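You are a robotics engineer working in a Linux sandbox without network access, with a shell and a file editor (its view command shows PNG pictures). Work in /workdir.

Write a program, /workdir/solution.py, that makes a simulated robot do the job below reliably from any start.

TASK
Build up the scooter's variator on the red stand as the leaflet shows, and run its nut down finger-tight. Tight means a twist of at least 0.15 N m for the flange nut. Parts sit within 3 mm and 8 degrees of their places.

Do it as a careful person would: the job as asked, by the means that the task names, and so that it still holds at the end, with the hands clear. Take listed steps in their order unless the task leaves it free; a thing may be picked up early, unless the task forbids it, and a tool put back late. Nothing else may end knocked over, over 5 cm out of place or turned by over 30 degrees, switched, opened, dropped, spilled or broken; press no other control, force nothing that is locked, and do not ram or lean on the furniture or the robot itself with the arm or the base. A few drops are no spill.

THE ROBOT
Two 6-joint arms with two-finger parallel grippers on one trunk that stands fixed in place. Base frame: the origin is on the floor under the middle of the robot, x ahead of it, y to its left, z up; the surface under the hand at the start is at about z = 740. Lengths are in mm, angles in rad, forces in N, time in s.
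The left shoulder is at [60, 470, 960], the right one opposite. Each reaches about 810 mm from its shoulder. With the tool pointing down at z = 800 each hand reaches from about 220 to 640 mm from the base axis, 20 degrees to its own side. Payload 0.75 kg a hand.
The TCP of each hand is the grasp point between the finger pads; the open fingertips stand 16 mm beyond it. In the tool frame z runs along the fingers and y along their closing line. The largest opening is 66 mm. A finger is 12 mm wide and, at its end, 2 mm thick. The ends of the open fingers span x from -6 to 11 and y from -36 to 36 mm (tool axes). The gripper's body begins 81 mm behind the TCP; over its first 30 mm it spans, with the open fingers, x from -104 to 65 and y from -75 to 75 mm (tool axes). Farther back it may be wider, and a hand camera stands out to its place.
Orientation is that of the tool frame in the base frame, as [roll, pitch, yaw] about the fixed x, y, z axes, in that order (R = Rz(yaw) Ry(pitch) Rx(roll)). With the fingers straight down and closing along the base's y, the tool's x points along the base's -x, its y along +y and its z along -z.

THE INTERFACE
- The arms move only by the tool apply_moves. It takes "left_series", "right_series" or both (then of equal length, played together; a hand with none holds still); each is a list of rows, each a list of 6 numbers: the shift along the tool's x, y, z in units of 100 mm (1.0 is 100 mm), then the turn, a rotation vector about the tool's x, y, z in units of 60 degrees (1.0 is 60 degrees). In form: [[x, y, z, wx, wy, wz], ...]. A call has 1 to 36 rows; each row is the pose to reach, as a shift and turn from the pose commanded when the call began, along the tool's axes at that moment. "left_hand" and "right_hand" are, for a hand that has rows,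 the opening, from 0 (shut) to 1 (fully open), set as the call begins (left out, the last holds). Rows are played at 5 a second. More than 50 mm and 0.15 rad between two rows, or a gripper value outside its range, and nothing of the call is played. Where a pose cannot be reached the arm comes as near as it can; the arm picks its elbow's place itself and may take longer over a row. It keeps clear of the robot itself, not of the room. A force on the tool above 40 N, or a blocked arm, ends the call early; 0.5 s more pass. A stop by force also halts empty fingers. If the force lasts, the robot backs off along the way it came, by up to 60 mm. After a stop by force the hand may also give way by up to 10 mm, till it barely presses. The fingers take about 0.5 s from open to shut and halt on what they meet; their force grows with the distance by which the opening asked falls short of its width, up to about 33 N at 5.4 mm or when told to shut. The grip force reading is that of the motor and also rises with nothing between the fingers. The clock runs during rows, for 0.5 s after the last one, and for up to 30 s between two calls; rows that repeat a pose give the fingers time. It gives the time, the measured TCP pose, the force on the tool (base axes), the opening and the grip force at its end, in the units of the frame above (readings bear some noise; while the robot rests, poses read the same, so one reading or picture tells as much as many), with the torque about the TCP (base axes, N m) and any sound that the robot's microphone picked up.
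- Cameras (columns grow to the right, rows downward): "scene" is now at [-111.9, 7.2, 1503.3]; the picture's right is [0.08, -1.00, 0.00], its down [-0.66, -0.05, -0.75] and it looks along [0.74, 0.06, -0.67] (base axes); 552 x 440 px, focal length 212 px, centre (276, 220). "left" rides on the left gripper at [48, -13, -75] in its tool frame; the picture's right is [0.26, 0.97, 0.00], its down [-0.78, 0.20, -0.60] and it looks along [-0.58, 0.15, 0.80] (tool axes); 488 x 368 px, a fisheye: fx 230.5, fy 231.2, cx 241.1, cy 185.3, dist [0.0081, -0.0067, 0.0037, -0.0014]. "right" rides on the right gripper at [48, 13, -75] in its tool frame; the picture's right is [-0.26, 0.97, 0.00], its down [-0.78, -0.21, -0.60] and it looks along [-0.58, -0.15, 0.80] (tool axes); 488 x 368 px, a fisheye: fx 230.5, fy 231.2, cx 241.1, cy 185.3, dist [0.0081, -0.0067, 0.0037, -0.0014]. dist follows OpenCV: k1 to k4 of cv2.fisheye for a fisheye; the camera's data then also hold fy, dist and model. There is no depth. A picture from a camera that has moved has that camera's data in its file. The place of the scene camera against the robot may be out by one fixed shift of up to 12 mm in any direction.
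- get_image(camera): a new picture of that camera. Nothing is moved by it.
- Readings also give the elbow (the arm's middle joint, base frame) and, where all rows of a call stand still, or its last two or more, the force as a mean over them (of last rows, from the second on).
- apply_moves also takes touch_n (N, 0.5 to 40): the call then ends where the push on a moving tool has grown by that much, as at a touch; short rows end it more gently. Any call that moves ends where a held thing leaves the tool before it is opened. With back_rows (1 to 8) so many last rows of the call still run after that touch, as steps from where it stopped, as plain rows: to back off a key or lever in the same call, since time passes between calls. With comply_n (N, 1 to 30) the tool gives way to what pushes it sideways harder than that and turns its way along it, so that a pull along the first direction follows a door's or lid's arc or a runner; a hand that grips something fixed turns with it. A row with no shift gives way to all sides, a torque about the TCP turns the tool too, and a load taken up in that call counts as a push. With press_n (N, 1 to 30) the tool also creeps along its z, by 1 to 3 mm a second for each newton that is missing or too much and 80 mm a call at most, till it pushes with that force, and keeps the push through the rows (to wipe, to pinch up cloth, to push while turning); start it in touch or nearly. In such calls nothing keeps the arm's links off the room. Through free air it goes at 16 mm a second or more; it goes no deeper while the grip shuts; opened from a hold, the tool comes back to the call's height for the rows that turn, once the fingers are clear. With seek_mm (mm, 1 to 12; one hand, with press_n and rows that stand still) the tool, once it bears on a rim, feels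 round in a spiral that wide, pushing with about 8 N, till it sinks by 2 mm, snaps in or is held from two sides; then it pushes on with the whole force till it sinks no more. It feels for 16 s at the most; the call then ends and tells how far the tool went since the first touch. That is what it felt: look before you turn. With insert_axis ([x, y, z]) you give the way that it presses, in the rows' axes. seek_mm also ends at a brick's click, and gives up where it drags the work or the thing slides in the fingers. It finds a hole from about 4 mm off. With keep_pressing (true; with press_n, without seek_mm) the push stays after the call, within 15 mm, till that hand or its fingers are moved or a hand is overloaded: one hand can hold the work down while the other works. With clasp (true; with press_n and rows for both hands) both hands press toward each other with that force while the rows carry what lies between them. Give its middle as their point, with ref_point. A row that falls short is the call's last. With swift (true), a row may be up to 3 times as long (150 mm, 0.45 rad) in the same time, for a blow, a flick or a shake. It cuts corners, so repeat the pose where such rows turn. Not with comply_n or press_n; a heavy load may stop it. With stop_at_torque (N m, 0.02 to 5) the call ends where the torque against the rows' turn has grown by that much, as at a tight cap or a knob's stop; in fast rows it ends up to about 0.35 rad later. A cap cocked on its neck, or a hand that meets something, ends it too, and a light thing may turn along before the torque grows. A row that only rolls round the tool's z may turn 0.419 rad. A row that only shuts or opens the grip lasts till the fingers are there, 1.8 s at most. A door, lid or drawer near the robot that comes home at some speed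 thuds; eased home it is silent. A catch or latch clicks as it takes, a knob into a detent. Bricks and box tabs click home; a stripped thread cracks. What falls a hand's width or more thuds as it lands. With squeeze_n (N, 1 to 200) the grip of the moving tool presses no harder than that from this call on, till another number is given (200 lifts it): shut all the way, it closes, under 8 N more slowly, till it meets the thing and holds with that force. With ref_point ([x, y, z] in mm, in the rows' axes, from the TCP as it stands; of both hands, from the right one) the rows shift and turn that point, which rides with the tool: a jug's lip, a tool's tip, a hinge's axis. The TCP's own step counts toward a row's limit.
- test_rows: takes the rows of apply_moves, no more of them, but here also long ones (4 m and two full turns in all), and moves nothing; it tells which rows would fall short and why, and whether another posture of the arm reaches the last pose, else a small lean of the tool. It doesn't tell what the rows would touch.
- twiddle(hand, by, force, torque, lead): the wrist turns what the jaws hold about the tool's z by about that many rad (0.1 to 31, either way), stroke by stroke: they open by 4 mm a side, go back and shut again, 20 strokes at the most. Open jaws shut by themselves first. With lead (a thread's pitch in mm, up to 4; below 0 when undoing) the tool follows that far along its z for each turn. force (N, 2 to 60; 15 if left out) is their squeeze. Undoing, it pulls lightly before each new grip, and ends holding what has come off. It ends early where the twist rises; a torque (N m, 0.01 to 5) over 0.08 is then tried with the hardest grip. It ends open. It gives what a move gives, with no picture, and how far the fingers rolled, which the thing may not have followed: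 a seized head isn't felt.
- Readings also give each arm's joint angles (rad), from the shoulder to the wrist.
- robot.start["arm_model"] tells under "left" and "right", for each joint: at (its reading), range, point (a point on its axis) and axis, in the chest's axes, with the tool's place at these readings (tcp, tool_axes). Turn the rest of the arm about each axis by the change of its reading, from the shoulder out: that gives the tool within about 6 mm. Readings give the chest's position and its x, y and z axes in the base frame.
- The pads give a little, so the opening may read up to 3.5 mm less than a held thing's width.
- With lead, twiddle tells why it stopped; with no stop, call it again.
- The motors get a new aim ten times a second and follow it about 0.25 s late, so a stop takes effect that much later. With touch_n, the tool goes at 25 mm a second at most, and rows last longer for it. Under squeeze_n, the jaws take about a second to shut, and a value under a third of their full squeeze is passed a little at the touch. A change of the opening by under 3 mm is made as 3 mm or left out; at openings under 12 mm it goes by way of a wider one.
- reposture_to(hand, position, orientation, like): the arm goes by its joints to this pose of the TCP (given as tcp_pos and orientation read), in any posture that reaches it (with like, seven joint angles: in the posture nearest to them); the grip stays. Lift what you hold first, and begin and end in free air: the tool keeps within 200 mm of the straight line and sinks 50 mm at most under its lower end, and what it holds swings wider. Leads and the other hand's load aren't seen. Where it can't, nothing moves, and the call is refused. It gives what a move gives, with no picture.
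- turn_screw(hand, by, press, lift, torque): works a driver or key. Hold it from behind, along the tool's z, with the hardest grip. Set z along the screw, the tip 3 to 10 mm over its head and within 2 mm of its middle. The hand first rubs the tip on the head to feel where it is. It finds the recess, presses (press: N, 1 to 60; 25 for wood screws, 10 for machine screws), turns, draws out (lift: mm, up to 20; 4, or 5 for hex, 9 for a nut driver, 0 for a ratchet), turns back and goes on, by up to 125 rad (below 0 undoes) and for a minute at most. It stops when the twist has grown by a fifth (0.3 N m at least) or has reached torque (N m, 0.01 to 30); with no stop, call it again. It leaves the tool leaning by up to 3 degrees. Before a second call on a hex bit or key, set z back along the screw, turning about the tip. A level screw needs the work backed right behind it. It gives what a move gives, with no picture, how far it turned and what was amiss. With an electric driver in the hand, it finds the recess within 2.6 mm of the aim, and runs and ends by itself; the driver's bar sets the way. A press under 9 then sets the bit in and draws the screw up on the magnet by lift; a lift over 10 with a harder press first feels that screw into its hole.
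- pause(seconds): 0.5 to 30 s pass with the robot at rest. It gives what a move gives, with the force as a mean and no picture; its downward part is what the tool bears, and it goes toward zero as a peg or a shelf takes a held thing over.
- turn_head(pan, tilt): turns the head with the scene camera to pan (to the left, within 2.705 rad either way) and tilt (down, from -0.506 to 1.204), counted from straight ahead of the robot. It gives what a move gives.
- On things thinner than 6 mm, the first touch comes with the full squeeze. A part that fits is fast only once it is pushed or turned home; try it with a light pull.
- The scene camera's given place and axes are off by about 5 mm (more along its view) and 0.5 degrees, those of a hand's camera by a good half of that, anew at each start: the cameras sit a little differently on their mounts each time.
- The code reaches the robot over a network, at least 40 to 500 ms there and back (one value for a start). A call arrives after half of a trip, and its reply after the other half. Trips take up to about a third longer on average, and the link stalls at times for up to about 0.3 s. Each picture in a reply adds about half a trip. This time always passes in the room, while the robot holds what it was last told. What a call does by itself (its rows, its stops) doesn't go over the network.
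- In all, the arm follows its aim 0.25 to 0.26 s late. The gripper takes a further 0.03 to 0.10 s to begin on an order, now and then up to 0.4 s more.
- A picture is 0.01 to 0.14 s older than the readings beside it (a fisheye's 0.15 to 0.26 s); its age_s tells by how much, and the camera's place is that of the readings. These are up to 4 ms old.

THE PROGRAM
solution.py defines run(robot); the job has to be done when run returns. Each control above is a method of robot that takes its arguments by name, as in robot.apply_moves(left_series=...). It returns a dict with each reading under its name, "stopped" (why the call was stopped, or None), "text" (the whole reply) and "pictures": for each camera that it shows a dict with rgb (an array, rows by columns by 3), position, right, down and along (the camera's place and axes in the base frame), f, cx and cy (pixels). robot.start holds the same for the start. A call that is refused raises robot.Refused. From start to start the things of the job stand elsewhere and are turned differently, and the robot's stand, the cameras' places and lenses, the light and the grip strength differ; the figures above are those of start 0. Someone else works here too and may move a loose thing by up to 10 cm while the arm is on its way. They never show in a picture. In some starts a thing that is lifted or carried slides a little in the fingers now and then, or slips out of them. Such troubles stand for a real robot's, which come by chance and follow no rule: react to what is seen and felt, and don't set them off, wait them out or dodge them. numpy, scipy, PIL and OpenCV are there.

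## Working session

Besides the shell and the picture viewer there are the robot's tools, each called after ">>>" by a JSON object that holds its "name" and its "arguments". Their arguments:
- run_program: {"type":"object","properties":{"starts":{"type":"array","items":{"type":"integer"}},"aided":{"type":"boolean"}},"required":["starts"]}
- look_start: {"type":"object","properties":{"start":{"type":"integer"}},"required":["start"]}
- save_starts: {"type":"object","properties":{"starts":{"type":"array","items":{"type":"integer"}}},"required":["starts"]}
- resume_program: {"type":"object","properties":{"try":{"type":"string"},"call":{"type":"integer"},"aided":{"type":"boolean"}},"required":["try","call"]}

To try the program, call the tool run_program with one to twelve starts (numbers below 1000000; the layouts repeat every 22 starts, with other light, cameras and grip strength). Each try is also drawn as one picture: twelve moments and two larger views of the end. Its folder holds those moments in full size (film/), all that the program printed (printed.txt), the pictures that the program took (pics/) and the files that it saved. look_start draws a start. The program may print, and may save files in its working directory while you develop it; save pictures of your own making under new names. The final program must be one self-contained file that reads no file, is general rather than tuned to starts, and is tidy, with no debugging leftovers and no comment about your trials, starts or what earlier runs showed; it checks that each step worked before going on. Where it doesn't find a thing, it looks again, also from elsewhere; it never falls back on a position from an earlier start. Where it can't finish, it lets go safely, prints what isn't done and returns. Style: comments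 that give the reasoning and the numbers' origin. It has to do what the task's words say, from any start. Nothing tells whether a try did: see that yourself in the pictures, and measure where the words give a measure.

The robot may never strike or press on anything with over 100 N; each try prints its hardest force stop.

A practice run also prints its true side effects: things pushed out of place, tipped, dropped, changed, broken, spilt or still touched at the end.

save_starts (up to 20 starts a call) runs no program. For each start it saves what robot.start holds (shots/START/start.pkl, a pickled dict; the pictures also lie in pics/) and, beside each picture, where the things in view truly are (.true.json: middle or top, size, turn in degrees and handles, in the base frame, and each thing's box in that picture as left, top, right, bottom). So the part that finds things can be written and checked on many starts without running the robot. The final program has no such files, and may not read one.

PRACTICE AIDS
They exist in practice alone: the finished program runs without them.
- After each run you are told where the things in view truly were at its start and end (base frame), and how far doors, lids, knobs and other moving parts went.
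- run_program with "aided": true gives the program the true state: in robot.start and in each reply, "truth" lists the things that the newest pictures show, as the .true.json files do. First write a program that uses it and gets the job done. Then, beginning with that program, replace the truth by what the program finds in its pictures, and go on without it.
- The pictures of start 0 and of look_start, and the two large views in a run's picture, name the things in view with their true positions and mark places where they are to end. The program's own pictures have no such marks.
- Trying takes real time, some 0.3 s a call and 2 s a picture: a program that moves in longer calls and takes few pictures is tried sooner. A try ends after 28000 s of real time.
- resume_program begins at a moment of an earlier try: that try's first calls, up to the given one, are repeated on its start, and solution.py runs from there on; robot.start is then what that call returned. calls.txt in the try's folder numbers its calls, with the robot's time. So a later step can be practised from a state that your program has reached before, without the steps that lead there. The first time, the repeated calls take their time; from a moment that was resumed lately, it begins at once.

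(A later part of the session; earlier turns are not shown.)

>>> {"name": "run_program", "arguments": {"starts": [148,135,138,149]}}

```text
start 148: the program ran to its end; ended at 1087 s after 485 calls; force stops 0; side effects: none; picture: runs/033_start148/film.png
truly, at the start (base frame, mm): variator pulley middle [505.0, -2.0, 781.0], turned 166.0 degrees; steel boss middle [636.0, 283.0, 768.0], turned -47.0 degrees; ramp plate middle [426.0, -202.0, 755.0], turned 117.0 degrees; roller weight middle [584.0, 157.0, 759.0], turned 59.0 degrees; roller weight middle [639.0, -342.0, 759.0], turned -174.0 degrees; roller weight middle [494.0, 286.0, 759.0], turned -142.0 degrees; roller weight middle [546.0, -339.0, 759.0], turned 175.0 degrees; roller weight middle [485.0, 163.0, 759.0], turned -96.0 degrees; roller weight middle [647.0, -294.0, 759.0], turned 109.0 degrees; slide piece middle [552.0, 218.0, 758.0], turned 136.0 degrees; slide piece middle [436.0, 107.0, 758.0], turned 148.0 degrees; slide piece middle [512.0, 222.0, 758.0], turned -14.0 degrees; flange nut middle [538.0, -262.0, 755.0], turned -27.0 degrees; parts board middle [540.0, -235.0, 748.0], turned -90.0 degrees; duster middle [509.0, 457.0, 759.0], its own corners [[434.0, 516.0, 769.0], [487.0, 462.0, 741.0], [467.0, 399.0, 741.0], [581.0, 531.0, 741.0]], 28% lying open
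truly, at the end (base frame, mm): variator pulley middle [330.0, 16.0, 781.0], turned 148.0 degrees; ramp plate middle [330.0, 16.0, 799.0], turned 148.0 degrees; slide piece middle [328.0, -34.0, 797.0], turned -92.0 degrees; slide piece middle [288.0, 42.0, 797.0], turned 147.0 degrees; slide piece middle [374.0, 39.0, 797.0], turned 28.0 degrees; flange nut middle [330.0, 16.0, 812.0], turned 12.0 degrees; duster middle [509.0, 457.0, 759.0], its own corners [[434.0, 516.0, 769.0], [487.0, 462.0, 741.0], [467.0, 399.0, 741.0], [581.0, 531.0, 741.0]], 28% lying open; parts board middle [540.0, -235.0, 748.0], turned -90.0 degrees; parts board middle [540.0, 215.0, 748.0], turned -90.0 degrees
3 1.5)
  seat slide 0.72 0.83 198 [-25.5 43.2 57.8 | z -0.03 0.00 1.00 yaw 119.6] (0.2 0.4 0.5 | -1.4 0.9 -0.4)
  examine 114 [('nut', '0.75', '[538.4 -264.3 757.4 | z -0.01 -0.00 1.00 yaw 32.7]'), ('roller', '0.41', '[538.4 -264.0 758.7 | z -0.91 -0.41 -0.01 yaw -165.8]')]
plan nut cost 1 ('right', 19, 'lean 1', 31, True, '')
  pre-grasp 115 0.63 (-0.3 -0.1 0.8 | 0.4 -0.2 1.3)
  at grasp (-0.6 0.8 -0.8 | 0.1 -0.1 -0.2)
  hold 116 w 18.0 0.47 0.52 113 (-0.4 0.1 -0.7 | 0.2 0.2 -0.1)
  hold 117 w 18.0 0.68 0.73 113 (-0.1 -0.0 -0.3 | -0.0 -0.8 -0.2)
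  stand in 117 right 0.82 226 (-0.1 -0.3 -0.7 | -0.1 -0.1 0.1)
  feel (0, 0) over (-0.0 -0.3 21.3 | -0.2 0.0 0.3) then (2.8 -0.6 9.6 | -0.3 -0.5 0.2) top 17.5 [7.8, 13.5, 11.5]
  stand in 118 right 0.83 222 (0.5 0.2 -0.2 | 0.1 0.0 -0.1)
  nut 0.70 [0.2 -0.4 80.3 | z -0.00 -0.01 1.00 yaw -68.1]
  stroke q5 2.88 w 18.0 [-0.29, 0.11, 0.0] False
  stand in 119 right 0.84 211 (0.2 -0.3 -0.2 | -0.0 0.1 0.1)
  nut 0.67 [0.1 -0.5 79.2 | z 0.00 -0.01 1.00 yaw -69.5]
  stroke q5 2.87 w 18.0 [-0.53, 0.24, 0.04] False
  stand in 120 right 0.81 212 (0.2 -0.6 -0.4 | 0.1 0.1 -0.1)
  nut 0.69 [0.3 -0.7 78.7 | z -0.00 -0.01 1.00 yaw -69.9]
  stroke q5 2.87 w 18.0 [-0.18, 0.11, 0.01] False
  stand in 121 right 0.82 184 (-0.1 -0.9 -0.2 | 0.0 0.1 -0.1)
  nut 0.74 [0.3 -0.5 77.2 | z 0.00 -0.01 1.00 yaw -68.6]
  stroke q5 2.87 w 18.0 [0.31, -0.24, 0.06] False
  stand in 122 right 0.86 203 (-0.1 -0.9 -0.1 | 0.1 0.1 -0.0)
  nut 0.59 [0.1 -0.6 76.1 | z -0.00 -0.01 1.00 yaw -68.8]
  stroke q5 2.87 w 18.0 [0.35, -0.15, 0.05] False
  stand in 123 right 0.85 189 (0.1 -1.2 -0.1 | -0.1 0.1 0.0)
  nut 0.64 [0.1 -0.4 74.8 | z 0.00 -0.01 1.00 yaw -68.8]
  stroke q5 2.87 w 18.0 [0.25, -0.16, 0.07] False
  stand in 124 right 0.81 206 (-0.6 -3.6 -0.2 | -0.0 0.1 -0.7)
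  nut 0.68 [0.1 -0.5 73.9 | z 0.00 -0.01 1.00 yaw -68.4]
right arm stopped: stopped in row 6 (right hand): the torque grew by the amount asked; the commanded pose is now the measured one
  stroke q5 0.91 w 18.0 [-0.32, 0.1, -0.17] True
  stand in 125 right 0.73 185 (-0.8 -2.2 -0.6 | -0.2 0.1 -0.7)
  nut 0.73 [0.6 0.3 73.7 | z 0.01 0.01 1.00 yaw 45.9]
right arm stopped: stopped in row 4 (right hand): the torque grew by the amount asked; the commanded pose is now the measured one
  stroke q5 -2.21 w 18.0 [-0.27, 0.09, -0.04] True
  stand in 126 right 0.88 185 (-0.5 -2.1 -0.5 | 0.0 0.2 0.1)
  nut 0.34 [-0.2 -0.4 73.4 | z 0.01 0.00 1.00 yaw -135.8]
the variator is built and its nut is tight

start 135: the program ran to its end; ended at 1293 s after 570 calls; force stops 0; side effects: none; picture: runs/033_start135/film.png
truly, at the start (base frame, mm): variator pulley middle [495.0, 29.0, 781.0], turned -96.0 degrees; steel boss middle [649.0, 119.0, 751.0], turned 0.0 degrees; ramp plate middle [469.0, -146.0, 762.0], turned 26.0 degrees; roller weight middle [546.0, 175.0, 759.0], turned 102.0 degrees; roller weight middle [645.0, -192.0, 759.0], turned 75.0 degrees; roller weight middle [521.0, 269.0, 759.0], turned 101.0 degrees; roller weight middle [570.0, -159.0, 759.0], turned 126.0 degrees; roller weight middle [573.0, 307.0, 759.0], turned -160.0 degrees; roller weight middle [598.0, -321.0, 747.0], turned -114.0 degrees; slide piece middle [600.0, 205.0, 757.0], turned -90.0 degrees; slide piece middle [494.0, 402.0, 746.0], turned -55.0 degrees; flange nut middle [508.0, -279.0, 755.0], turned 65.0 degrees; parts board middle [540.0, -185.0, 748.0], turned -90.0 degrees; duster middle [509.0, 507.0, 759.0], its own corners [[434.0, 565.0, 769.0],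 [487.0, 512.0, 741.0], [467.0, 449.0, 741.0], [581.0, 580.0, 741.0]], 28% lying open
truly, at the end (base frame, mm): variator pulley middle [336.0, 15.0, 781.0], turned -101.0 degrees; ramp plate middle [337.0, 15.0, 799.0], turned 139.0 degrees; slide piece middle [298.0, 48.0, 797.0], turned 139.0 degrees; slide piece middle [327.0, -34.0, 797.0], turned -101.0 degrees; slide piece middle [384.0, 31.0, 797.0], turned 19.0 degrees; flange nut middle [336.0, 15.0, 812.0], turned 127.0 degrees; duster middle [509.0, 507.0, 759.0], its own corners [[434.0, 565.0, 769.0], [487.0, 512.0, 741.0], [467.0, 449.0, 741.0], [581.0, 580.0, 741.0]], 28% lying open; parts board middle [540.0, 265.0, 748.0], turned -90.0 degrees; parts board middle [540.0, -185.0, 748.0], turned -90.0 degrees
19.3] (0.5 0.5 0.5 | 0.4 -0.4 0.7)
  seat slide 0.81 0.93 195 [50.2 0.2 57.7 | z 0.01 0.01 1.00 yaw 0.7] (0.2 0.2 0.4 | -0.4 0.7 0.7)
  examine 136 [('nut', '0.75', '[506.3 -279.1 756.7 | z -0.01 -0.01 1.00 yaw 2.4]'), ('nut', '0.53', '[506.6 -279.1 745.5 | z -0.03 0.01 -1.00 yaw 15.4]')]
plan nut cost 1 ('right', 19, 'lean 1', 31, True, '')
  pre-grasp 137 0.69 (-0.1 0.1 0.3 | -0.4 -0.4 1.7)
  at grasp (0.5 -0.2 -0.9 | 0.1 -0.0 -0.0)
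  hold 138 w 18.1 0.56 0.60 103 (-0.7 -0.1 0.2 | 0.1 -1.3 0.0)
  hold 139 w 18.1 0.77 0.83 111 (0.7 0.2 -1.2 | -0.1 0.9 0.1)
  stand in 139 right 0.98 230 (0.4 0.6 0.1 | -0.2 -0.1 -0.0)
  feel (0, 0) over (0.4 -0.6 21.3 | -0.0 0.1 0.3) then (-1.4 -0.5 9.6 | -0.3 0.5 -0.0) top 17.5 [-2.0, -3.2, 7.3]
  stand in 140 right 0.88 236 (-0.5 1.6 0.5 | 0.1 -0.1 0.1)
  nut 0.68 [-0.1 0.0 80.0 | z -0.01 0.00 1.00 yaw 178.3]
  stroke q5 2.87 w 18.1 [0.24, -0.03, 0.04] False
  stand in 141 right 0.87 235 (-0.3 1.3 0.4 | 0.1 -0.1 0.0)
  nut 0.72 [-0.0 -0.0 78.9 | z -0.01 0.00 1.00 yaw 178.2]
  stroke q5 2.88 w 18.1 [-0.46, 0.31, 0.01] False
  stand in 142 right 0.89 227 (-0.0 0.9 0.6 | 0.1 -0.1 0.0)
  nut 0.70 [-0.4 0.0 78.2 | z -0.02 0.01 1.00 yaw 176.8]
  stroke q5 2.87 w 18.1 [0.12, 0.13, -0.02] False
  stand in 143 right 0.87 229 (-0.1 0.7 0.4 | 0.1 -0.1 0.0)
  nut 0.75 [-0.5 0.1 77.3 | z -0.01 0.01 1.00 yaw 177.9]
  stroke q5 2.87 w 18.1 [0.37, -0.13, 0.03] False
  stand in 144 right 0.92 230 (-0.0 0.6 0.7 | 0.2 -0.2 0.1)
  nut 0.71 [-0.1 0.0 75.8 | z -0.01 0.01 1.00 yaw 179.5]
  stroke q5 2.87 w 18.1 [-0.26, 0.2, 0.05] False
  stand in 145 right 0.93 215 (-0.1 0.2 0.7 | 0.1 -0.1 -0.0)
  nut 0.69 [-0.2 0.1 74.8 | z -0.02 0.00 1.00 yaw 179.3]
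  stroke q5 2.87 w 18.1 [-0.27, 0.21, 0.05] False
  stand in 146 right 0.93 215 (-0.2 0.3 0.8 | 0.1 -0.1 -0.1)
  nut 0.71 [-0.3 0.1 73.9 | z -0.02 0.00 1.00 yaw 178.5]
right arm stopped: stopped in row 7 (right hand): the torque grew by the amount asked; the commanded pose is now the measured one
  stroke q5 0.98 w 18.3 [-0.07, -0.02, -0.11] True
  stand in 147 right 0.87 225 (-0.2 -0.7 0.5 | 0.1 0.1 0.1)
  nut 0.69 [0.0 -0.5 73.3 | z -0.00 -0.01 1.00 yaw -71.7]
right arm stopped: stopped in row 4 (right hand): the torque grew by the amount asked; the commanded pose is now the measured one
  stroke q5 -2.16 w 18.1 [-0.29, 0.11, -0.01] True
  stand in 148 right 0.88 248 (0.3 0.7 0.5 | 0.1 0.3 -0.6)
  nut 0.60 [-0.2 0.4 73.8 | z -0.00 -0.00 1.00 yaw 107.8]
the variator is built and its nut is tight

start 138: the program ran to its end; ended at 1373 s after 622 calls; force stops 1, the hardest at 40 N; side effects: none; picture: runs/033_start138/film.png
truly, at the start (base frame, mm): variator pulley middle [465.0, 43.0, 781.0], turned 95.0 degrees; steel boss middle [513.0, 187.0, 768.0], turned 100.0 degrees; ramp plate middle [515.0, -100.0, 762.0], turned -176.0 degrees; roller weight middle [554.0, 208.0, 759.0], turned -23.0 degrees; roller weight middle [679.0, 355.0, 747.0], turned -132.0 degrees; roller weight middle [513.0, -230.0, 759.0], turned -150.0 degrees; slide piece middle [457.0, 209.0, 758.0], turned 102.0 degrees; slide piece middle [596.0, 375.0, 758.0], turned 81.0 degrees; slide piece middle [547.0, 412.0, 746.0], turned -175.0 degrees; parts board middle [540.0, 265.0, 748.0], turned -90.0 degrees
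truly, at the end (base frame, mm): variator pulley middle [339.0, 12.0, 781.0], turned 100.0 degrees; ramp plate middle [338.0, 12.0, 799.0], turned 99.0 degrees; slide piece middle [331.0, 61.0, 797.0], turned 100.0 degrees; slide piece middle [386.0, -6.0, 797.0], turned -21.0 degrees; slide piece middle [300.0, -20.0, 797.0], turned -140.0 degrees; flange nut middle [339.0, 12.0, 812.0], turned 26.0 degrees; duster middle [509.0, 507.0, 759.0], its own corners [[434.0, 565.0, 769.0], [487.0, 512.0, 741.0], [468.0, 450.0, 741.0], [581.0, 580.0, 741.0]], 28% lying open; parts board middle [540.0, 265.0, 748.0], turned -90.0 degrees; parts board middle [535.0, -183.0, 748.0], turned -91.0 degrees
1)
   press 2 (-0.6 -0.3 -2.8 | -0.1 0.2 0.1) [-0.5, 0.4, 7.3]
  laid [331.8 -270.7 746.4 | z 0.00 0.00 1.00 yaw 40.0] foot 739.9 lean 5
  examine 150 [('nut', '0.81', '[331.8 -270.4 747.3 | z -0.03 -0.00 1.00 yaw 39.2]'), ('roller', '0.47', '[328.6 -272.4 749.5 | z -0.94 -0.34 -0.01 yaw -161.4]')]
plan nut cost 2 ('right', 19, 'lean 1', 31, True, '')
  pre-grasp 151 0.79 (-0.1 0.3 0.3 | 0.1 0.3 0.2)
  at grasp (0.6 -0.1 0.4 | 0.1 -0.1 -0.2)
  hold 152 w 18.0 0.75 0.79 111 (-0.1 -0.1 0.6 | 0.1 -0.1 0.1)
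  hold 153 w 18.0 0.75 0.81 111 (0.2 0.1 -0.5 | 0.1 -0.1 -0.1)
  stand in 153 right 0.89 245 (-0.0 0.1 0.8 | -0.1 0.1 -0.3)
  feel (0, 0) over (1.6 0.5 23.3 | 0.1 -0.2 0.2) then (-0.3 -1.0 9.4 | 0.0 0.1 -0.1) top 17.5 [2.9, 5.0, 10.2]
  stand in 154 right 0.93 208 (-1.6 0.1 1.1 | 0.3 -0.0 -0.1)
  nut 0.71 [0.2 -0.2 80.4 | z 0.01 -0.01 1.00 yaw -24.2]
  stroke q5 2.87 w 18.0 [0.17, 0.05, 0.09] False
  stand in 155 right 0.91 204 (-1.2 0.3 1.2 | 0.3 0.1 -0.1)
  nut 0.71 [0.3 -0.2 79.6 | z 0.00 -0.01 1.00 yaw -24.1]
  stroke q5 2.87 w 18.0 [0.15, -0.06, 0.06] False
  stand in 156 right 0.94 205 (-0.9 0.1 1.0 | 0.1 0.0 -0.1)
  nut 0.73 [0.2 -0.2 78.5 | z 0.00 -0.02 1.00 yaw -24.5]
  stroke q5 2.87 w 18.0 [-0.5, 0.26, 0.06] False
  stand in 157 right 0.90 207 (-0.8 0.3 1.3 | 0.3 0.0 0.0)
  nut 0.71 [0.3 -0.3 77.4 | z 0.00 -0.00 1.00 yaw -24.6]
  stroke q5 2.87 w 18.0 [-0.21, 0.03, 0.07] False
  stand in 158 right 0.92 200 (-0.5 0.5 1.1 | 0.3 0.1 -0.0)
  nut 0.64 [0.3 -0.1 76.4 | z 0.00 -0.01 1.00 yaw -24.1]
  stroke q5 2.87 w 18.0 [0.29, -0.03, 0.1] False
  stand in 159 right 0.92 208 (-0.3 0.6 1.2 | 0.3 0.1 -0.0)
  nut 0.71 [0.3 -0.2 75.2 | z 0.00 -0.01 1.00 yaw -24.6]
  stroke q5 2.86 w 18.0 [0.12, 0.06, 0.07] False
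  stand in 160 right 0.93 197 (-1.1 -2.1 1.4 | 0.2 -0.0 -0.7)
  nut 0.66 [0.3 -0.2 74.1 | z 0.00 -0.02 1.00 yaw -23.7]
right arm stopped: stopped in row 13 (right hand): the torque grew by the amount asked; the commanded pose is now the measured one
  stroke q5 1.63 w 18.0 [0.06, -0.17, -0.18] True
  stand in 161 right 0.95 194 (0.0 -2.3 1.0 | 0.0 -0.2 -0.1)
  nut 0.67 [0.3 0.2 73.8 | z 0.00 0.01 1.00 yaw 47.7]
right arm stopped: stopped in row 5 (right hand): the torque grew by the amount asked; the commanded pose is now the measured one
  stroke q5 -2.51 w 18.3 [-0.26, 0.05, -0.02] True
  stand in 162 right 0.94 221 (-0.7 0.4 1.4 | 0.2 -0.0 -0.4)
  nut 0.68 [-0.0 -0.7 73.7 | z 0.00 -0.01 1.00 yaw -74.3]
the variator is built and its nut is tight

start 149: the program ran to its end; ended at 1238 s after 547 calls; force stops 0; side effects: none; picture: runs/033_start149/film.png
truly, at the start (base frame, mm): variator pulley middle [530.0, 109.0, 781.0], turned -96.0 degrees; steel boss middle [492.0, 422.0, 768.0], turned 45.0 degrees; ramp plate middle [451.0, -70.0, 758.0], turned -157.0 degrees; roller weight middle [603.0, 286.0, 759.0], turned -120.0 degrees; roller weight middle [440.0, -209.0, 759.0], turned -117.0 degrees; roller weight middle [600.0, 211.0, 759.0], turned 138.0 degrees; roller weight middle [670.0, -184.0, 747.0], turned 40.0 degrees; roller weight middle [438.0, 232.0, 759.0], turned -70.0 degrees; roller weight middle [586.0, -241.0, 759.0], turned -171.0 degrees; slide piece middle [480.0, 214.0, 758.0], turned -64.0 degrees; slide piece middle [678.0, 379.0, 746.0], turned -29.0 degrees; slide piece middle [502.0, 375.0, 758.0], turned -8.0 degrees; flange nut middle [520.0, -235.0, 755.0], turned 56.0 degrees; parts board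 middle [541.0, -138.0, 748.0], turned -93.0 degrees; parts board middle [540.0, 315.0, 748.0], turned -90.0 degrees
truly, at the end (base frame, mm): variator pulley middle [338.0, 7.0, 781.0], turned -110.0 degrees; ramp plate middle [339.0, 7.0, 799.0], turned -110.0 degrees; slide piece middle [388.0, 15.0, 797.0], turned 10.0 degrees; slide piece middle [307.0, 44.0, 797.0], turned 130.0 degrees; slide piece middle [321.0, -41.0, 797.0], turned -110.0 degrees; duster middle [509.0, 557.0, 759.0], its own corners [[434.0, 615.0, 769.0], [487.0, 562.0, 741.0], [467.0, 499.0, 741.0], [581.0, 630.0, 741.0]], 28% lying open; parts board middle [540.0, 315.0, 748.0], turned -90.0 degrees; parts board middle [541.0, -138.0, 748.0], turned -93.0 degrees
)
  seat slide 0.86 0.92 215 [-24.0 -42.8 57.7 | z -0.00 0.02 1.00 yaw -121.3] (-1.0 0.6 0.4 | 0.7 -1.1 -1.3)
  examine 123 [('nut', '0.68', '[513.3 -239.8 756.0 | z -0.01 -0.01 1.00 yaw 55.9]'), ('nut', '0.57', '[516.2 -238.9 747.4 | z 0.02 -0.01 1.00 yaw -5.0]')]
plan nut cost 2 ('right', 19, 'lean 1', 31, True, '')
  pre-grasp 124 0.70 (0.2 0.8 -0.1 | -0.5 -1.3 -0.9)
  at grasp (0.3 0.7 -0.5 | -0.1 0.1 -0.2)
  hold 125 w 17.9 0.74 0.87 107 (0.9 0.0 0.0 | -0.2 0.0 -0.2)
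  hold 126 w 17.9 0.71 0.82 116 (0.6 0.1 -1.0 | -0.2 0.8 0.5)
  stand in 126 right 0.96 237 (-0.8 1.3 -1.4 | -0.0 -0.1 0.1)
  feel (0, 0) over (0.0 -0.1 20.8 | -0.2 -0.1 -0.4) then (0.8 -2.2 9.8 | -0.4 -0.1 -0.2) top 17.5 [1.0, -0.6, 7.2]
  stand in 127 right 0.85 215 (-3.2 -1.7 -1.0 | 0.1 0.1 0.9)
  nut 0.71 [-0.5 0.3 80.8 | z -0.01 -0.01 1.00 yaw -177.9]
  stroke q5 2.88 w 17.9 [-0.26, 0.3, 0.05] False
  stand in 128 right 0.88 207 (-1.2 -0.6 -1.0 | 0.3 0.1 -0.0)
  nut 0.70 [-0.7 0.4 79.8 | z -0.01 0.01 1.00 yaw 178.2]
  stroke q5 2.87 w 17.9 [-0.36, 0.06, 0.07] False
  stand in 129 right 0.86 203 (-0.9 -0.9 -1.0 | 0.3 0.1 -0.0)
  nut 0.72 [-0.7 0.3 78.8 | z -0.01 0.00 1.00 yaw -177.2]
  stroke q5 2.87 w 17.9 [0.05, -0.25, 0.06] False
  stand in 130 right 0.87 208 (-0.7 -0.5 -1.2 | 0.3 0.0 0.0)
  nut 0.70 [-0.5 0.3 77.4 | z -0.01 0.00 1.00 yaw -177.7]
  stroke q5 2.88 w 17.9 [0.24, 0.02, 0.06] False
  stand in 131 right 0.83 221 (-1.5 -3.6 -1.1 | -0.0 0.2 -0.7)
  nut 0.69 [-0.4 0.2 76.9 | z -0.00 0.00 1.00 yaw -176.7]
  stroke q5 2.87 w 17.9 [-0.13, 0.11, 0.07] False
  stand in 132 right 0.51 215 (-2.4 -9.0 -0.6 | 0.2 -0.1 -0.4)
  nut 0.42 [-0.4 -0.7 71.4 | z -0.00 0.01 1.00 yaw 167.2]
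  stroke q5 2.87 w 17.9 [0.06, 0.16, 0.04] False
  stand in 133 right 0.68 157 (-3.9 -10.6 -1.0 | -0.1 0.4 -2.8)
  nut 0.69 [0.1 0.0 75.0 | z -0.01 -0.00 1.00 yaw -173.5]
right arm stopped: stopped in row 9 (right hand): the torque grew by the amount asked; the commanded pose is now the measured one
  stroke q5 1.20 w 18.2 [0.21, -0.21, -0.09] True
  stand in 134 right 0.78 256 (-1.3 -10.4 -1.0 | -0.0 0.2 -3.5)
  nut 0.68 [0.1 -0.4 73.5 | z 0.01 -0.00 1.00 yaw -76.6]
right arm stopped: stopped in row 4 (right hand): the torque grew by the amount asked; the commanded pose is now the measured one
  stroke q5 -1.94 w 18.2 [-0.19, 0.11, -0.06] True
  stand in 135 right 0.88 224 (-2.9 -0.2 -0.8 | 0.2 -0.1 -0.4)
  nut 0.55 [-0.0 0.5 73.2 | z 0.00 -0.00 1.00 yaw 102.0]
the variator is built and its nut is tight
```

```bash
cd /workdir && python3 brief.py 033_start148 033_start135 033_start138 033_start149
```

```text
===== 033_start148 274
29 goal [335.  18.] [335.  18.] blocking []
30 drag right [335.  18.] lean 25
108 left arm stopped: stopped in row 6 (left hand): the held thing left the tool; the commanded pose is now the measured one
127 feel (0, 1.6) over (-0.5 0.7 10.5 | 0.0 -0.0 0.3) then (-0.4 0.8 7.5 | 0.3 0.1 0.2) top 7.0 [-0.8, -0.4, 12.5]
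130 feel (0, -1.6) over (0.3 -0.2 10.9 | -0.0 0.0 0.1) then (1.0 -0.2 2.8 | 0.1 -0.1 0.0) top 7.0 [0.2, 0.2, 7.5]
131 right arm stopped: stopped in row 6 (right hand): the held thing left the tool; the commanded pose is now the measured one
273 the variator is built and its nut is tight
plans b15 r11 r14 r14 r75 r13 r19 r74 r26 p6 s1 s3 s8 n1
===== 033_start135 319
35 goal [335.  18.] [335.  18.] blocking []
36 drag left [335.  18.] lean 20
57 pre-grasp 27 0.37 (-3.0 -2.3 -0.6 | -0.2 -0.2 -1.0)
98 left arm stopped: stopped in row 6 (left hand): the held thing left the tool; the commanded pose is now the measured one
137 pre-grasp 67 0.23 (-6.6 -18.8 -0.1 | -0.0 -0.1 -0.1)
202 hold 99 w 19.3 0.73 0.76 88 (-2.0 0.5 0.2 | 0.5 -0.5 9.3)
318 the variator is built and its nut is tight
plans b225 b94 b1 r12 r16 r71 r13 r12 r96 r36 r97 r28 p6 s236R s110 s3 s99 s3 s27 n1
===== 033_start138 316
30 goal [335.  18.] [335.  18.] blocking []
31 drag left [335.  18.] lean 10
158 right arm stopped: stopped in row 5 (right hand): the force on the tool passed its limit at 40 N (the readings are from after the stop); the commanded pose is now the mea
159 short (160.2 -110.3 -9.1 | -15.1 -0.9 -33.2) [ 0.7  1.   0.6 -0.1  1.5 -0.4] [ 1.   0.7  1.1  0.1  1.1 -0.8]
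163 hold 81 w 29.1 0.70 0.73 337 (0.4 -0.0 -0.3 | -0.1 8.1 -1.4)
168 the plate has turned in the fingers
315 the variator is built and its nut is tight
plans b0 r66 r11 r15 r30 r102 r20 r102 r20 p19 p1 s2 s196 s104 s4 s7 n73 n2
===== 033_start149 298
30 goal [335.  18.] [335.  42.] blocking [('plate', array([447., -76., 758.]))]
40 goal [335.  18.] [335.  42.] blocking []
41 drag left [335.  42.] lean 15
52 goal [335.  18.] [335.  18.] blocking []
53 drag left [335.  18.] lean 0
80 right arm stopped: stopped in row 6 (right hand): the held thing left the tool; the commanded pose is now the measured one
108 right arm stopped: stopped in row 7 (right hand): the held thing left the tool; the commanded pose is now the measured one
214 stand in 101 left 0.62 170 (-0.2 -0.1 -0.3 | -0.0 0.2 0.1)
284 stand in 132 right 0.51 215 (-2.4 -9.0 -0.6 | 0.2 -0.1 -0.4)
287 stand in 133 right 0.68 157 (-3.9 -10.6 -1.0 | -0.1 0.4 -2.8)
291 stand in 134 right 0.78 256 (-1.3 -10.4 -1.0 | -0.0 0.2 -3.5)
297 the variator is built and its nut is tight
plans p65 b2 r11 r11 r16 r17 r20 r106 r18 p2 s3 s3 s196 s124 s1 n2
```

View /workdir/runs/033_start149/film.png

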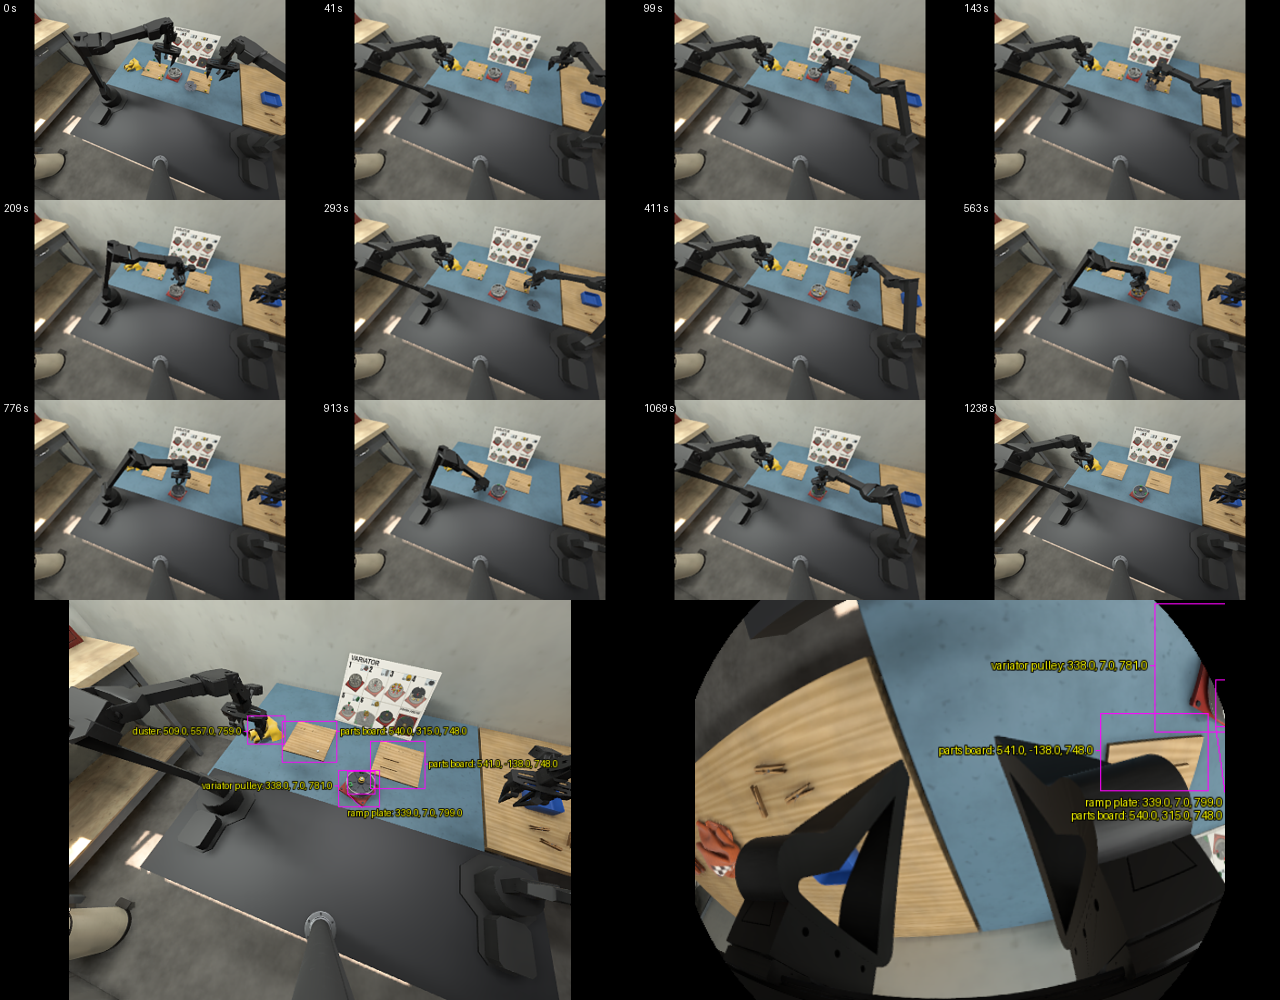

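```bash
cd /workdir && sed -n 148,182p runs/033_start138/printed.txt | cut -c1-220; grep -n "" runs/033_start138/calls.txt | sed -n 300,345p | cut -c1-220
```

```text
  seat roller 0.64 0.84 104 [-29.1 16.9 41.8 | z -0.53 -0.85 0.03 yaw -32.0] (0.0 0.8 -0.1 | -1.5 -2.0 0.0)
  seat roller 0.61 0.70 150 [0.3 33.4 41.3 | z 1.00 0.05 0.07 yaw 92.6] (-0.3 0.3 0.3 | -3.8 2.6 0.0)
  seat roller 0.63 0.74 166 [-30.4 -17.6 41.5 | z 0.46 -0.89 -0.05 yaw 30.0] (-1.3 -0.7 0.0 | 3.9 0.0 -0.0)
  seat roller 0.66 0.75 155 [-0.4 -33.9 41.3 | z -1.00 0.02 0.01 yaw -91.3] (0.2 0.3 0.4 | -0.7 -1.3 -0.0)
  seat roller 0.61 0.73 154 [28.6 -17.0 41.1 | z -0.50 -0.86 0.04 yaw -30.2] (-0.4 0.1 0.4 | -2.1 -0.2 -0.0)
  examine 76 [('plate', '0.78', '[511.5 -101.1 762.1 | z 0.01 0.22 0.98 yaw 63.1]'), ('plate', '0.61', '[511.5 -101.1 762.1 | z 0.01 0.22 0.98 yaw -116.9]')]
  examine 77 [('plate', '0.77', '[511.4 -101.0 762.3 | z 0.01 0.22 0.97 yaw 63.1]'), ('plate', '0.59', '[511.4 -101.0 762.2 | z 0.01 0.22 0.97 yaw -116.9]')]
plan plate cost 19 ('right', 30, 'lean 6', 42, True, '')
  pre-grasp 78 0.78 (0.1 0.7 -0.3 | 0.1 -0.2 0.0)
  at grasp (-0.6 -0.6 -1.3 | 0.0 0.0 0.0)
  hold 79 w 29.1 0.72 0.73 338 (1.2 0.1 -0.4 | -0.1 -0.1 -0.2)
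right arm stopped: stopped in row 5 (right hand): the force on the tool passed its limit at 40 N (the readings are from after the stop); the commanded pose is now the measured one
   short (160.2 -110.3 -9.1 | -15.1 -0.9 -33.2) [ 0.7  1.   0.6 -0.1  1.5 -0.4] [ 1.   0.7  1.1  0.1  1.1 -0.8]
  hold 80 w 29.1 0.72 0.75 338 (0.0 -0.0 -0.0 | -0.0 -0.1 0.0)
  stand in 80 right 0.92 118 (-0.4 0.8 0.8 | 0.1 0.0 -0.0)
  feel (0, 0) over (0.1 0.3 34.3 | -0.2 0.2 -0.2) then (-0.3 2.4 30.2 | 0.5 -0.1 -0.1) top 30.5 [0.2, 1.0, 8.2]
  hold 81 w 29.1 0.70 0.73 337 (0.4 -0.0 -0.3 | -0.1 8.1 -1.4)
  stand in 81 right 1.00 90 (0.1 0.5 1.3 | 0.0 0.0 -0.0)
  feel (0, 0) over (1.5 1.1 37.4 | 0.0 -0.1 -0.1) then (0.8 4.3 29.1 | 0.8 -0.1 -0.2) top 30.5 [4.2, 4.8, 9.4]
  hold 82 w 29.1 0.45 0.47 336 (0.6 0.2 -0.7 | -0.5 6.9 0.1)
  stand in 82 right 0.97 105 (-0.3 -0.0 1.2 | -0.0 0.1 0.2)
the plate has turned in the fingers
  stand in 83 right 0.95 100 (0.0 0.0 0.0 | 0.0 -0.0 0.0)
  stand in 84 left 0.76 613 (0.0 0.0 0.0 | 0.0 -0.0 0.0)
calibrated [-0.7 -0.1  0.1  1.5  0.  -2.3  0.7 -0.7 -0.1  0.   0.2 -0.5  1.  -0.5  0.4 -0.1] rms 0.69 14
  hold 85 w 29.1 0.55 0.57 336 (-0.3 -0.2 0.2 | -0.3 1.2 -0.2)
   press 2 (0.1 0.3 -3.2 | 0.1 -0.2 0.2) [-2.0, -2.0, 8.1]
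  laid [334.7 -269.3 746.3 | z 0.00 -0.00 1.00 yaw -19.9] foot 739.5 lean 26
[('green', [595.0, 374.0, 757.0]), ('green', [544.0, 411.0, 748.0]), ('green', [456.0, 210.0, 757.0]), ('nut', [610.0, -213.0, 756.0]), ('plate', [335.0, -269.0, 746.0])]
  stand in 102 left 0.83 561 (0.1 -0.6 0.2 | -0.0 0.0 -0.0)
  stand in 103 left 0.83 567 (0.5 0.4 0.1 | 0.0 0.2 0.1)
  seat roller 0.67 0.81 171 [29.2 16.3 41.4 | z -0.49 0.87 0.03 yaw -151.1] (0.2 0.5 -0.5 | -1.7 -1.0 -0.0)
  seat roller 0.67 0.86 106 [-29.5 16.7 41.2 | z -0.52 -0.85 0.02 yaw -31.5] (-0.2 0.2 0.3 | -1.2 -1.5 0.0)
  seat roller 0.60 0.73 167 [0.3 33.4 41.5 | z 1.00 0.05 -0.04 yaw 93.1] (-0.3 0.5 0.3 | 2.0 3.1 -0.0)
  seat roller 0.58 0.54 166 [-30.0 -17.3 41.2 | z 0.44 -0.90 0.01 yaw 25.6] (-0.8 -0.5 -0.1 | 2.7 -3.1 0.0)
300:300 647.1 s apply_moves
301:301 650.0 s apply_moves
302:302 652.1 s apply_moves
303:303 652.2 s get_image
304:304 654.1 s apply_moves
305:305 656.0 s apply_moves
306:306 658.8 s apply_moves
307:307 659.0 s get_image
308:308 664.8 s apply_moves
309:309 670.1 s apply_moves
310:310 670.2 s get_image
311:311 676.6 s apply_moves
312:312 680.7 s apply_moves
313:313 680.9 s get_image
314:314 682.8 s apply_moves
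315:315 684.8 s apply_moves
316:316 685.6 s reposture_to
317:317 686.9 s apply_moves
318:318 688.8 s apply_moves
319:319 692.6 s apply_moves
320:320 697.9 s apply_moves
321:321 698.0 s get_image
322:322 703.0 s apply_moves
323:323 703.2 s get_image
324:324 708.5 s apply_moves
325:325 714.2 s apply_moves
326:326 714.4 s get_image
327:327 719.4 s apply_moves
328:328 719.5 s get_image
329:329 722.2 s apply_moves
330:330 722.4 s get_image
331:331 725.5 s apply_moves
332:332 725.7 s get_image
333:333 729.0 s apply_moves
334:334 729.2 s get_image
335:335 734.5 s apply_moves
336:336 738.6 s apply_moves
337:337 738.8 s get_image
338:338 741.7 s apply_moves
339:339 741.9 s get_image
340:340 745.0 s apply_moves
341:341 745.2 s get_image
342:342 749.3 s apply_moves
343:343 751.8 s apply_moves
344:344 751.9 s get_image
345:345 755.1 s apply_moves
```

```bash
cd /workdir && cat src/e_arm.py
```

```text
# ---------------------------------------------------------------- arms

SHOULDER = {"left": np.array([60, 470, 960.0]), "right": np.array([60, -470, 960.0])}
# Link lengths and the upper arm's built-in bend, worked out from robot.start["arm_model"].
UPPER, FORE, WRIST, BEND = 305.9, 300.0, 199.7, 0.1974
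# Joint ranges of that model, less a margin; the elbow also stays clear of full stretch.
LOWEST = np.array([-2.9, -1.7, 0.42, -2.9, 0.12, -2.93])
HIGHEST = np.array([2.9, 1.2, 2.9, 2.9, 2.12, 2.93])
DOWN = ry(PI)  # fingers straight down, closing along the base's y
# The middle of the gripper's body. By test_rows, the robot keeps it ahead of x = 250 when low.
BODY = np.array([-30, 0, -110.0])
# Reading minus command (rad) of each joint after it has turned up (row 0) or down (row 1), and
# what the shoulder adds per mm of the wrist's reach. Fitted to readings; good to about 1 mm.
LAG = np.array([[-1.3, -7.9, -0.5, -0.7, -1.8, -2.3], [1.6, 2.3, 13.5, 2.7, 3.5, 0.5]]) * 1e-3
SAG = np.array([[0, 0.026, 0, 0, 0, 0], [0, 0.093, 0, 0, 0, 0]]) * 1e-3


def forward(hand, q):
    upper = pose(SHOULDER[hand]) @ rz(q[0])
    elbow = carry(upper @ ry(q[1] + BEND), UPPER * UP)
    fore = pose(elbow) @ rz(q[0]) @ ry(q[1] + q[2]) @ shift(z=FORE)
    return fore @ rz(q[3]) @ ry(q[4]) @ rz(q[5]) @ shift(z=WRIST)


def backward(hand, T):
    """The six joint angles for a tool pose, elbow up; None where it is out of reach."""
    w = T[:3, 3] - WRIST * T[:3, 2] - SHOULDER[hand]
    d = norm(w)
    if not 100 < d < UPPER + FORE:
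        return None
    swing, slope = heading(w), np.arctan2(norm(w[:2]), w[2])
    lift = slope - np.arccos((UPPER ** 2 + d * d - FORE ** 2) / (2 * UPPER * d)) - BEND
    fold = slope + np.arccos((FORE ** 2 + d * d - UPPER ** 2) / (2 * FORE * d)) - lift
    M = (rz(swing) @ ry(lift + fold))[:3, :3].T @ T[:3, :3]
    return np.array([swing, lift, fold, heading(M[:, 2]), np.arccos(np.clip(M[2, 2], -1, 1)),
                     np.arctan2(M[2, 1], -M[2, 0])])


def within(q, margin=0.0):
    return q is not None and bool(np.all(q > LOWEST + margin) and np.all(q < HIGHEST - margin))


def jacobian(hand, q):
    T = forward(hand, q)
    return np.stack([gap(forward(hand, q + 1e-4 * e), T) / 1e-4 for e in np.eye(6)], 1)


def camera_pose(picture):
    u, _, v = np.linalg.svd(np.c_[picture["right"], picture["down"], picture["along"]])
    return pose(picture["position"], u @ v)


class Arm:
    """One arm, moved in true poses: the joints' offsets and their friction are allowed for."""

    def __init__(self, robot, hand):
        self.robot, self.hand = robot, hand
        self.side = 1 if hand == "left" else -1
        self.held = None  # (shape, its pose in the tool's frame)
        self.note(robot.start)
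        self.command, self.command_known = self.read, False
        self.extra_lag = np.zeros((2, 6))  # what the last free moves showed beyond LAG and SAG
        # True minus read joint angles, and the gripper's shift off the wrist's axis: calibrate().
        self.offset, self.flange = np.zeros(6), np.zeros(2)
        picture = robot.start["pictures"][hand]
        self.mount = self.told_mount = inv(forward(hand, self.read)) @ camera_pose(picture)
        self.mat = None  # the bench mat's colour as this camera shows it

    def note(self, reply):
        self.reply = reply
        R = Rotation.from_euler("xyz", reply[self.hand + "_orientation"]).as_matrix()
        self.read = backward(self.hand, pose(reply[self.hand + "_tcp_pos"], R))
        self.width = reply[self.hand + "_width"]
        if reply.get("stopped"):
            print(f"{self.hand} arm stopped: {reply['stopped']}")
            self.command, self.command_known = self.read, False
        if self.held and self.width < 4:
            self.held = None
            raise Trouble(f"a part has slipped out of the {self.hand} hand")

    @property
    def q(self):
        return self.read + self.offset

    @property
    def tool(self):
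        return self.at(self.q)

    def at(self, q):
        return forward(self.hand, q) @ shift(*self.flange)

    def joints(self, T, margin=0.0):
        """True joint angles for a true tool pose; None where the arm cannot take it."""
        x, _, z = carry(T, BODY)
        if x < 257 + 100 * margin and z < 930:
            return None
        q = backward(self.hand, T @ shift(*-self.flange))
        return q if q is not None and within(q - self.offset, margin) else None

    def lag(self, q):
        reach = UPPER * np.sin(q[1] + BEND) + FORE * np.sin(q[1] + q[2])
        return LAG + SAG * reach + self.extra_lag

    def anchor(self):
        """Rows count from the last command, which a stop or a press leaves unknown.

        It is set anew in the middle of each joint's friction, so that the arm stays where it is.
        """
        if self.command_known:
            return
        self.command = self.read
        for q in self.read - self.lag(self.read).mean(0), self.read:
            T = forward(self.hand, q)
            try:
                reply = self.robot.reposture_to(
                    hand=self.hand, position=T[:3, 3].tolist(),
                    orientation=Rotation.from_matrix(T[:3, :3]).as_euler("xyz").tolist(),
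                    like=self.reply[self.hand + "_joint angles"])
            except self.robot.Refused:
                continue
            self.command, self.command_known = q, True
            return self.note(reply)

    def send(self, commands, opening=None, **options):
        """Play joint commands as rows, in as many calls as they need. False after a stop."""
        if opening is not None:
            options[self.hand + "_hand"] = float(np.clip(opening / 66, 0, 1))
        while commands:
            start = inv(forward(self.hand, self.command))
            rows = [gap(start @ forward(self.hand, q), np.eye(4)) for q in commands[:36]]
            # A rotation vector jumps at half a turn, so a call ends before that.
            n = next((i for i, row in enumerate(rows) if norm(row[3:]) > 2.8), len(rows))
            rows = np.array(rows[:n]) / [100, 100, 100, PI / 3, PI / 3, PI / 3]
            self.command, commands = commands[n - 1], commands[n:]
            self.note(self.robot.apply_moves(**{self.hand + "_series": rows.tolist()}, **options))
            if self.reply["stopped"]:
                return False
        return True

    def follow(self, path, step=36.0, free=True, **options):
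        """Run through true joint positions, leading each joint's command by its friction."""
        if not path:
            return False
        self.anchor()
        if step > 20:  # a long way; what was learnt here holds less at its end
            self.extra_lag /= 2
        commands, here, way = [self.command], self.read, np.full(6, -1)
        for q in np.array(path) - self.offset:
            moving = np.abs(q - here) > 1.2e-3  # less is lost in the readings' noise
            way = np.where(moving, q < here, way)
            here = np.where(moving, q, here)
            last = commands[-1]
            aim = np.where(moving, q - self.lag(q)[way, range(6)], last)
            # Rows may be 50 mm and 0.15 rad long.
            for n in itertools.count(1):
                stops = [last + (aim - last) * i / n for i in range(n + 1)]
                poses = [forward(self.hand, stop) for stop in stops]
                gaps = [gap(b, a) for a, b in zip(poses, poses[1:])]
                if all(norm(d[:3]) < step and norm(d[3:]) < 0.14 for d in gaps):
                    break
            commands += stops[1:]
        rows = self.braked(commands) if step > 20 else commands[1:]
        done = self.send(rows + commands[-1:], **options)
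        _LAGS.append(dict(hand=self.hand, way=way.copy(), read=self.read, command=self.command, commands=np.array(commands), step=step, free=free, done=done, lag=self.lag(self.read), held=bool(self.held), goal=path[-1] - self.offset))  #D
        if done and free:
            surprise = self.read - self.command - self.lag(self.read)
            surprise *= way == np.array([[0], [1]])
            self.extra_lag = np.clip(self.extra_lag + 0.4 * surprise.clip(-0.012, 0.012), -0.012, 0.012)
        return done

    def braked(self, commands):
        """The same way in rows that shorten toward its end.

        A sudden halt would carry the joints through their friction, up to 17 mm too low.
        """
        rows, left = [], 0.0
        for b, a in zip(commands[::-1], commands[-2::-1]):
            d = gap(forward(self.hand, b), forward(self.hand, a))
            length, done = max(norm(d[:3]), 100 * norm(d[3:])), 0.0
            while done < length:
                rows.append(b + (a - b) * done / length)
                done += 2 + 0.5 * (left + done)
            left += length
        return rows[::-1]

    def line(self, T, start=None, spacing=8.0):
        """Joint positions along the straight line to T, cut short where the reach ends."""
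        start = self.tool if start is None else start
        d = gap(T, start)
        n = int(max(norm(d[:3]) / spacing, norm(d[3:]) / 0.1)) + 1
        path = [self.joints(nudge(start, d * (i + 1) / n), -0.07) for i in range(n)]
        return list(itertools.takewhile(lambda q: q is not None, path))

    def glide(self, T, spacing=8.0, **options):
        """Move straight and slowly; short rows keep the joints calm where they turn back."""
        return self.follow(self.line(T, spacing=spacing), step=10.0, **options)

    def withdraw(self, T):
        """Draw back to T; a part that is left behind may stop the move, so it is taken up again."""
        return any(self.glide(T, free=False) for _ in range(3))

    def settle(self, T, mm=1.2, tries=3):
        """Aim again till the readings agree: each aim scatters by about a millimetre."""
        for _ in range(tries):
            d = gap(T, self.tool)
            if norm(d[:2]) < mm and abs(d[2]) < 1.5 * mm and norm(d[3:]) < 0.6 * mm * DEG:
                break
            if not self.glide(T):
                return False
        return True

    def grip(self, opening, **options):
        self.anchor()
        return self.send([self.command] * 2, opening=opening, **options)

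    def press(self, newtons, rows, **options):
        """Bear straight down with a set force; the robot itself moves the command for that."""
        before = self.tool  #D
        done = self.send([self.command] * rows, press_n=newtons,
                         insert_axis=(-self.tool[2, :3]).tolist(), **options)
        self.command_known = False
        print("   press", newtons, D6(gap(self.tool, before)), self.reply[self.hand + "_wrist_force"])  #D
        return done

    def roll(self, angle, step, **options):
        """Turn the wrist alone, as far as its range goes. False after a stop."""
        angle = np.clip(self.read[5] + angle, LOWEST[5] + 0.05, HIGHEST[5] - 0.05) - self.read[5]
        turns = np.linspace(0, angle, int(abs(angle) / step) + 2)[1:]
        done = self.send([self.command + a * np.eye(6)[5] for a in turns], **options)
        self.command_known &= "press_n" not in options
        return done

    def look(self):
        picture = self.robot.get_image(camera=self.hand)["pictures"][self.hand]
        read = backward(self.hand, camera_pose(picture) @ inv(self.told_mount))
        return HandView(picture, self, read)

    def find_fingers(self, views):
        """The camera sits off its told place, most of all along its view; the fingers show how far."""
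        axes = self.told_mount
        starts = [pose(axes[:3, :3] @ d) for d in
                  itertools.product((-5, 0, 5), (-5, 0, 5), range(-18, 19, 3))]
        fits = []
        for view in views:
            plain, shape = View(view.picture, axes), finger_shape(view.width)
            fits.append(max((fit_edges([plain], shape, T, spread((4, 4, 8), 0.25, axes),
                                       (12, 8, 6, 4, 3, 2), np.eye(4)) for T in starts),
                            key=lambda fit: fit.agree))
        good = max(fit.agree for fit in fits) - 0.05
        d = np.median([gap(fit.T, np.eye(4)) for fit in fits if fit.agree > good], 0)
        self.mount = inv(nudge(np.eye(4), d)) @ self.told_mount
        print(self.hand, "fingers", d * [1, 1, 1, 57, 57, 57], [round(float(f.agree), 2) for f in fits])  #D


class HandView(View):
    """A hand camera's picture; its place follows the arm's calibration as that improves."""

    def __init__(self, picture, arm, read):
        super().__init__(picture, None)
        self.picture, self.arm, self.read = picture, arm, read
        self.width, self.held = arm.width, arm.held
        self.fingers = finger_shape(arm.width)
        self.place()
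        dev_view(self)  #D

    def place(self):
        self.tool = self.arm.at(self.read + self.arm.offset)
        self.T = self.tool @ self.arm.mount
        self.screens = [(self.fingers, self.tool)]
        if self.held:
            self.screens.append((self.held[0], self.tool @ self.held[1]))
        return self


class Sighting:
    """The stand as one picture showed it, kept in the camera's frame."""

    def __init__(self, view, fit, stay):
        self.arm, self.read, self.stay = view.arm, view.read, stay
        self.seen = inv(view.T) @ fit.T
        axes = np.kron(np.eye(2), view.T[:3, :3])
        # Beyond the fit's own scatter: the joints' play, and 0.5 % of the range from blur.
        ray = self.seen[:3, 3]
        scatter = axes.T @ np.linalg.inv(fit.information + spread(50, 20)) @ axes
        scatter += np.linalg.inv(spread(0.4, 0.15))
        scatter[:3, :3] += 0.005 ** 2 * np.outer(ray, ray)
        self.whiten = np.linalg.inv(np.linalg.cholesky(scatter))


def calibrate(arms, sightings):
    """Find the arms' errors under which all pictures show one level stand on the bench.

    Returns the stand's pose during its last stay (it gets a new pose each time it is moved).
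    """
    stays = sorted({s.stay for s in sightings})

    def camera(s, x):
        errors = x[:16].reshape(2, 8)[arms.index(s.arm)]
        return forward(s.arm.hand, s.read + errors[:6]) @ shift(*errors[6:]) @ s.arm.mount

    def stand(x, stay):
        px, py, yaw = x[16:].reshape(-1, 3)[stays.index(stay)]
        return shift(px, py, TABLE) @ rz(yaw)

    # The readings' 2 to 6 degrees of error lie mostly in the two rolls of the wrist.
    sigma = np.tile([*np.radians([0.5, 0.4, 0.4, 1.8, 0.8, 3.0]), 1.2, 1.2], 2)

    def misfit(x):
        return np.concatenate([x[:16] / sigma] + [
            s.whiten @ gap(inv(camera(s, x)) @ stand(x, s.stay), s.seen) for s in sightings])

    x = np.concatenate([np.r_[arm.offset, arm.flange] for arm in arms])
    for stay in stays:
        s = [s for s in sightings if s.stay == stay][-1]
        T = camera(s, x) @ s.seen
        x = np.r_[x, T[:2, 3], heading(T[:, 0])]
    x = least_squares(misfit, x, method="lm", max_nfev=6 * len(x)).x
    x = least_squares(misfit, x, loss="soft_l1", x_scale="jac", max_nfev=15).x  # less for outliers
    for arm, errors in zip(arms, x[:16].reshape(2, 8)):
        arm.offset, arm.flange = errors[:6], errors[6:]
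    print("calibrated", x[:16] / np.tile([DEG] * 6 + [1, 1], 2), "rms", np.sqrt(np.mean(misfit(x) ** 2)).round(2), len(sightings))  #D
    return stand(x, stays[-1])
```

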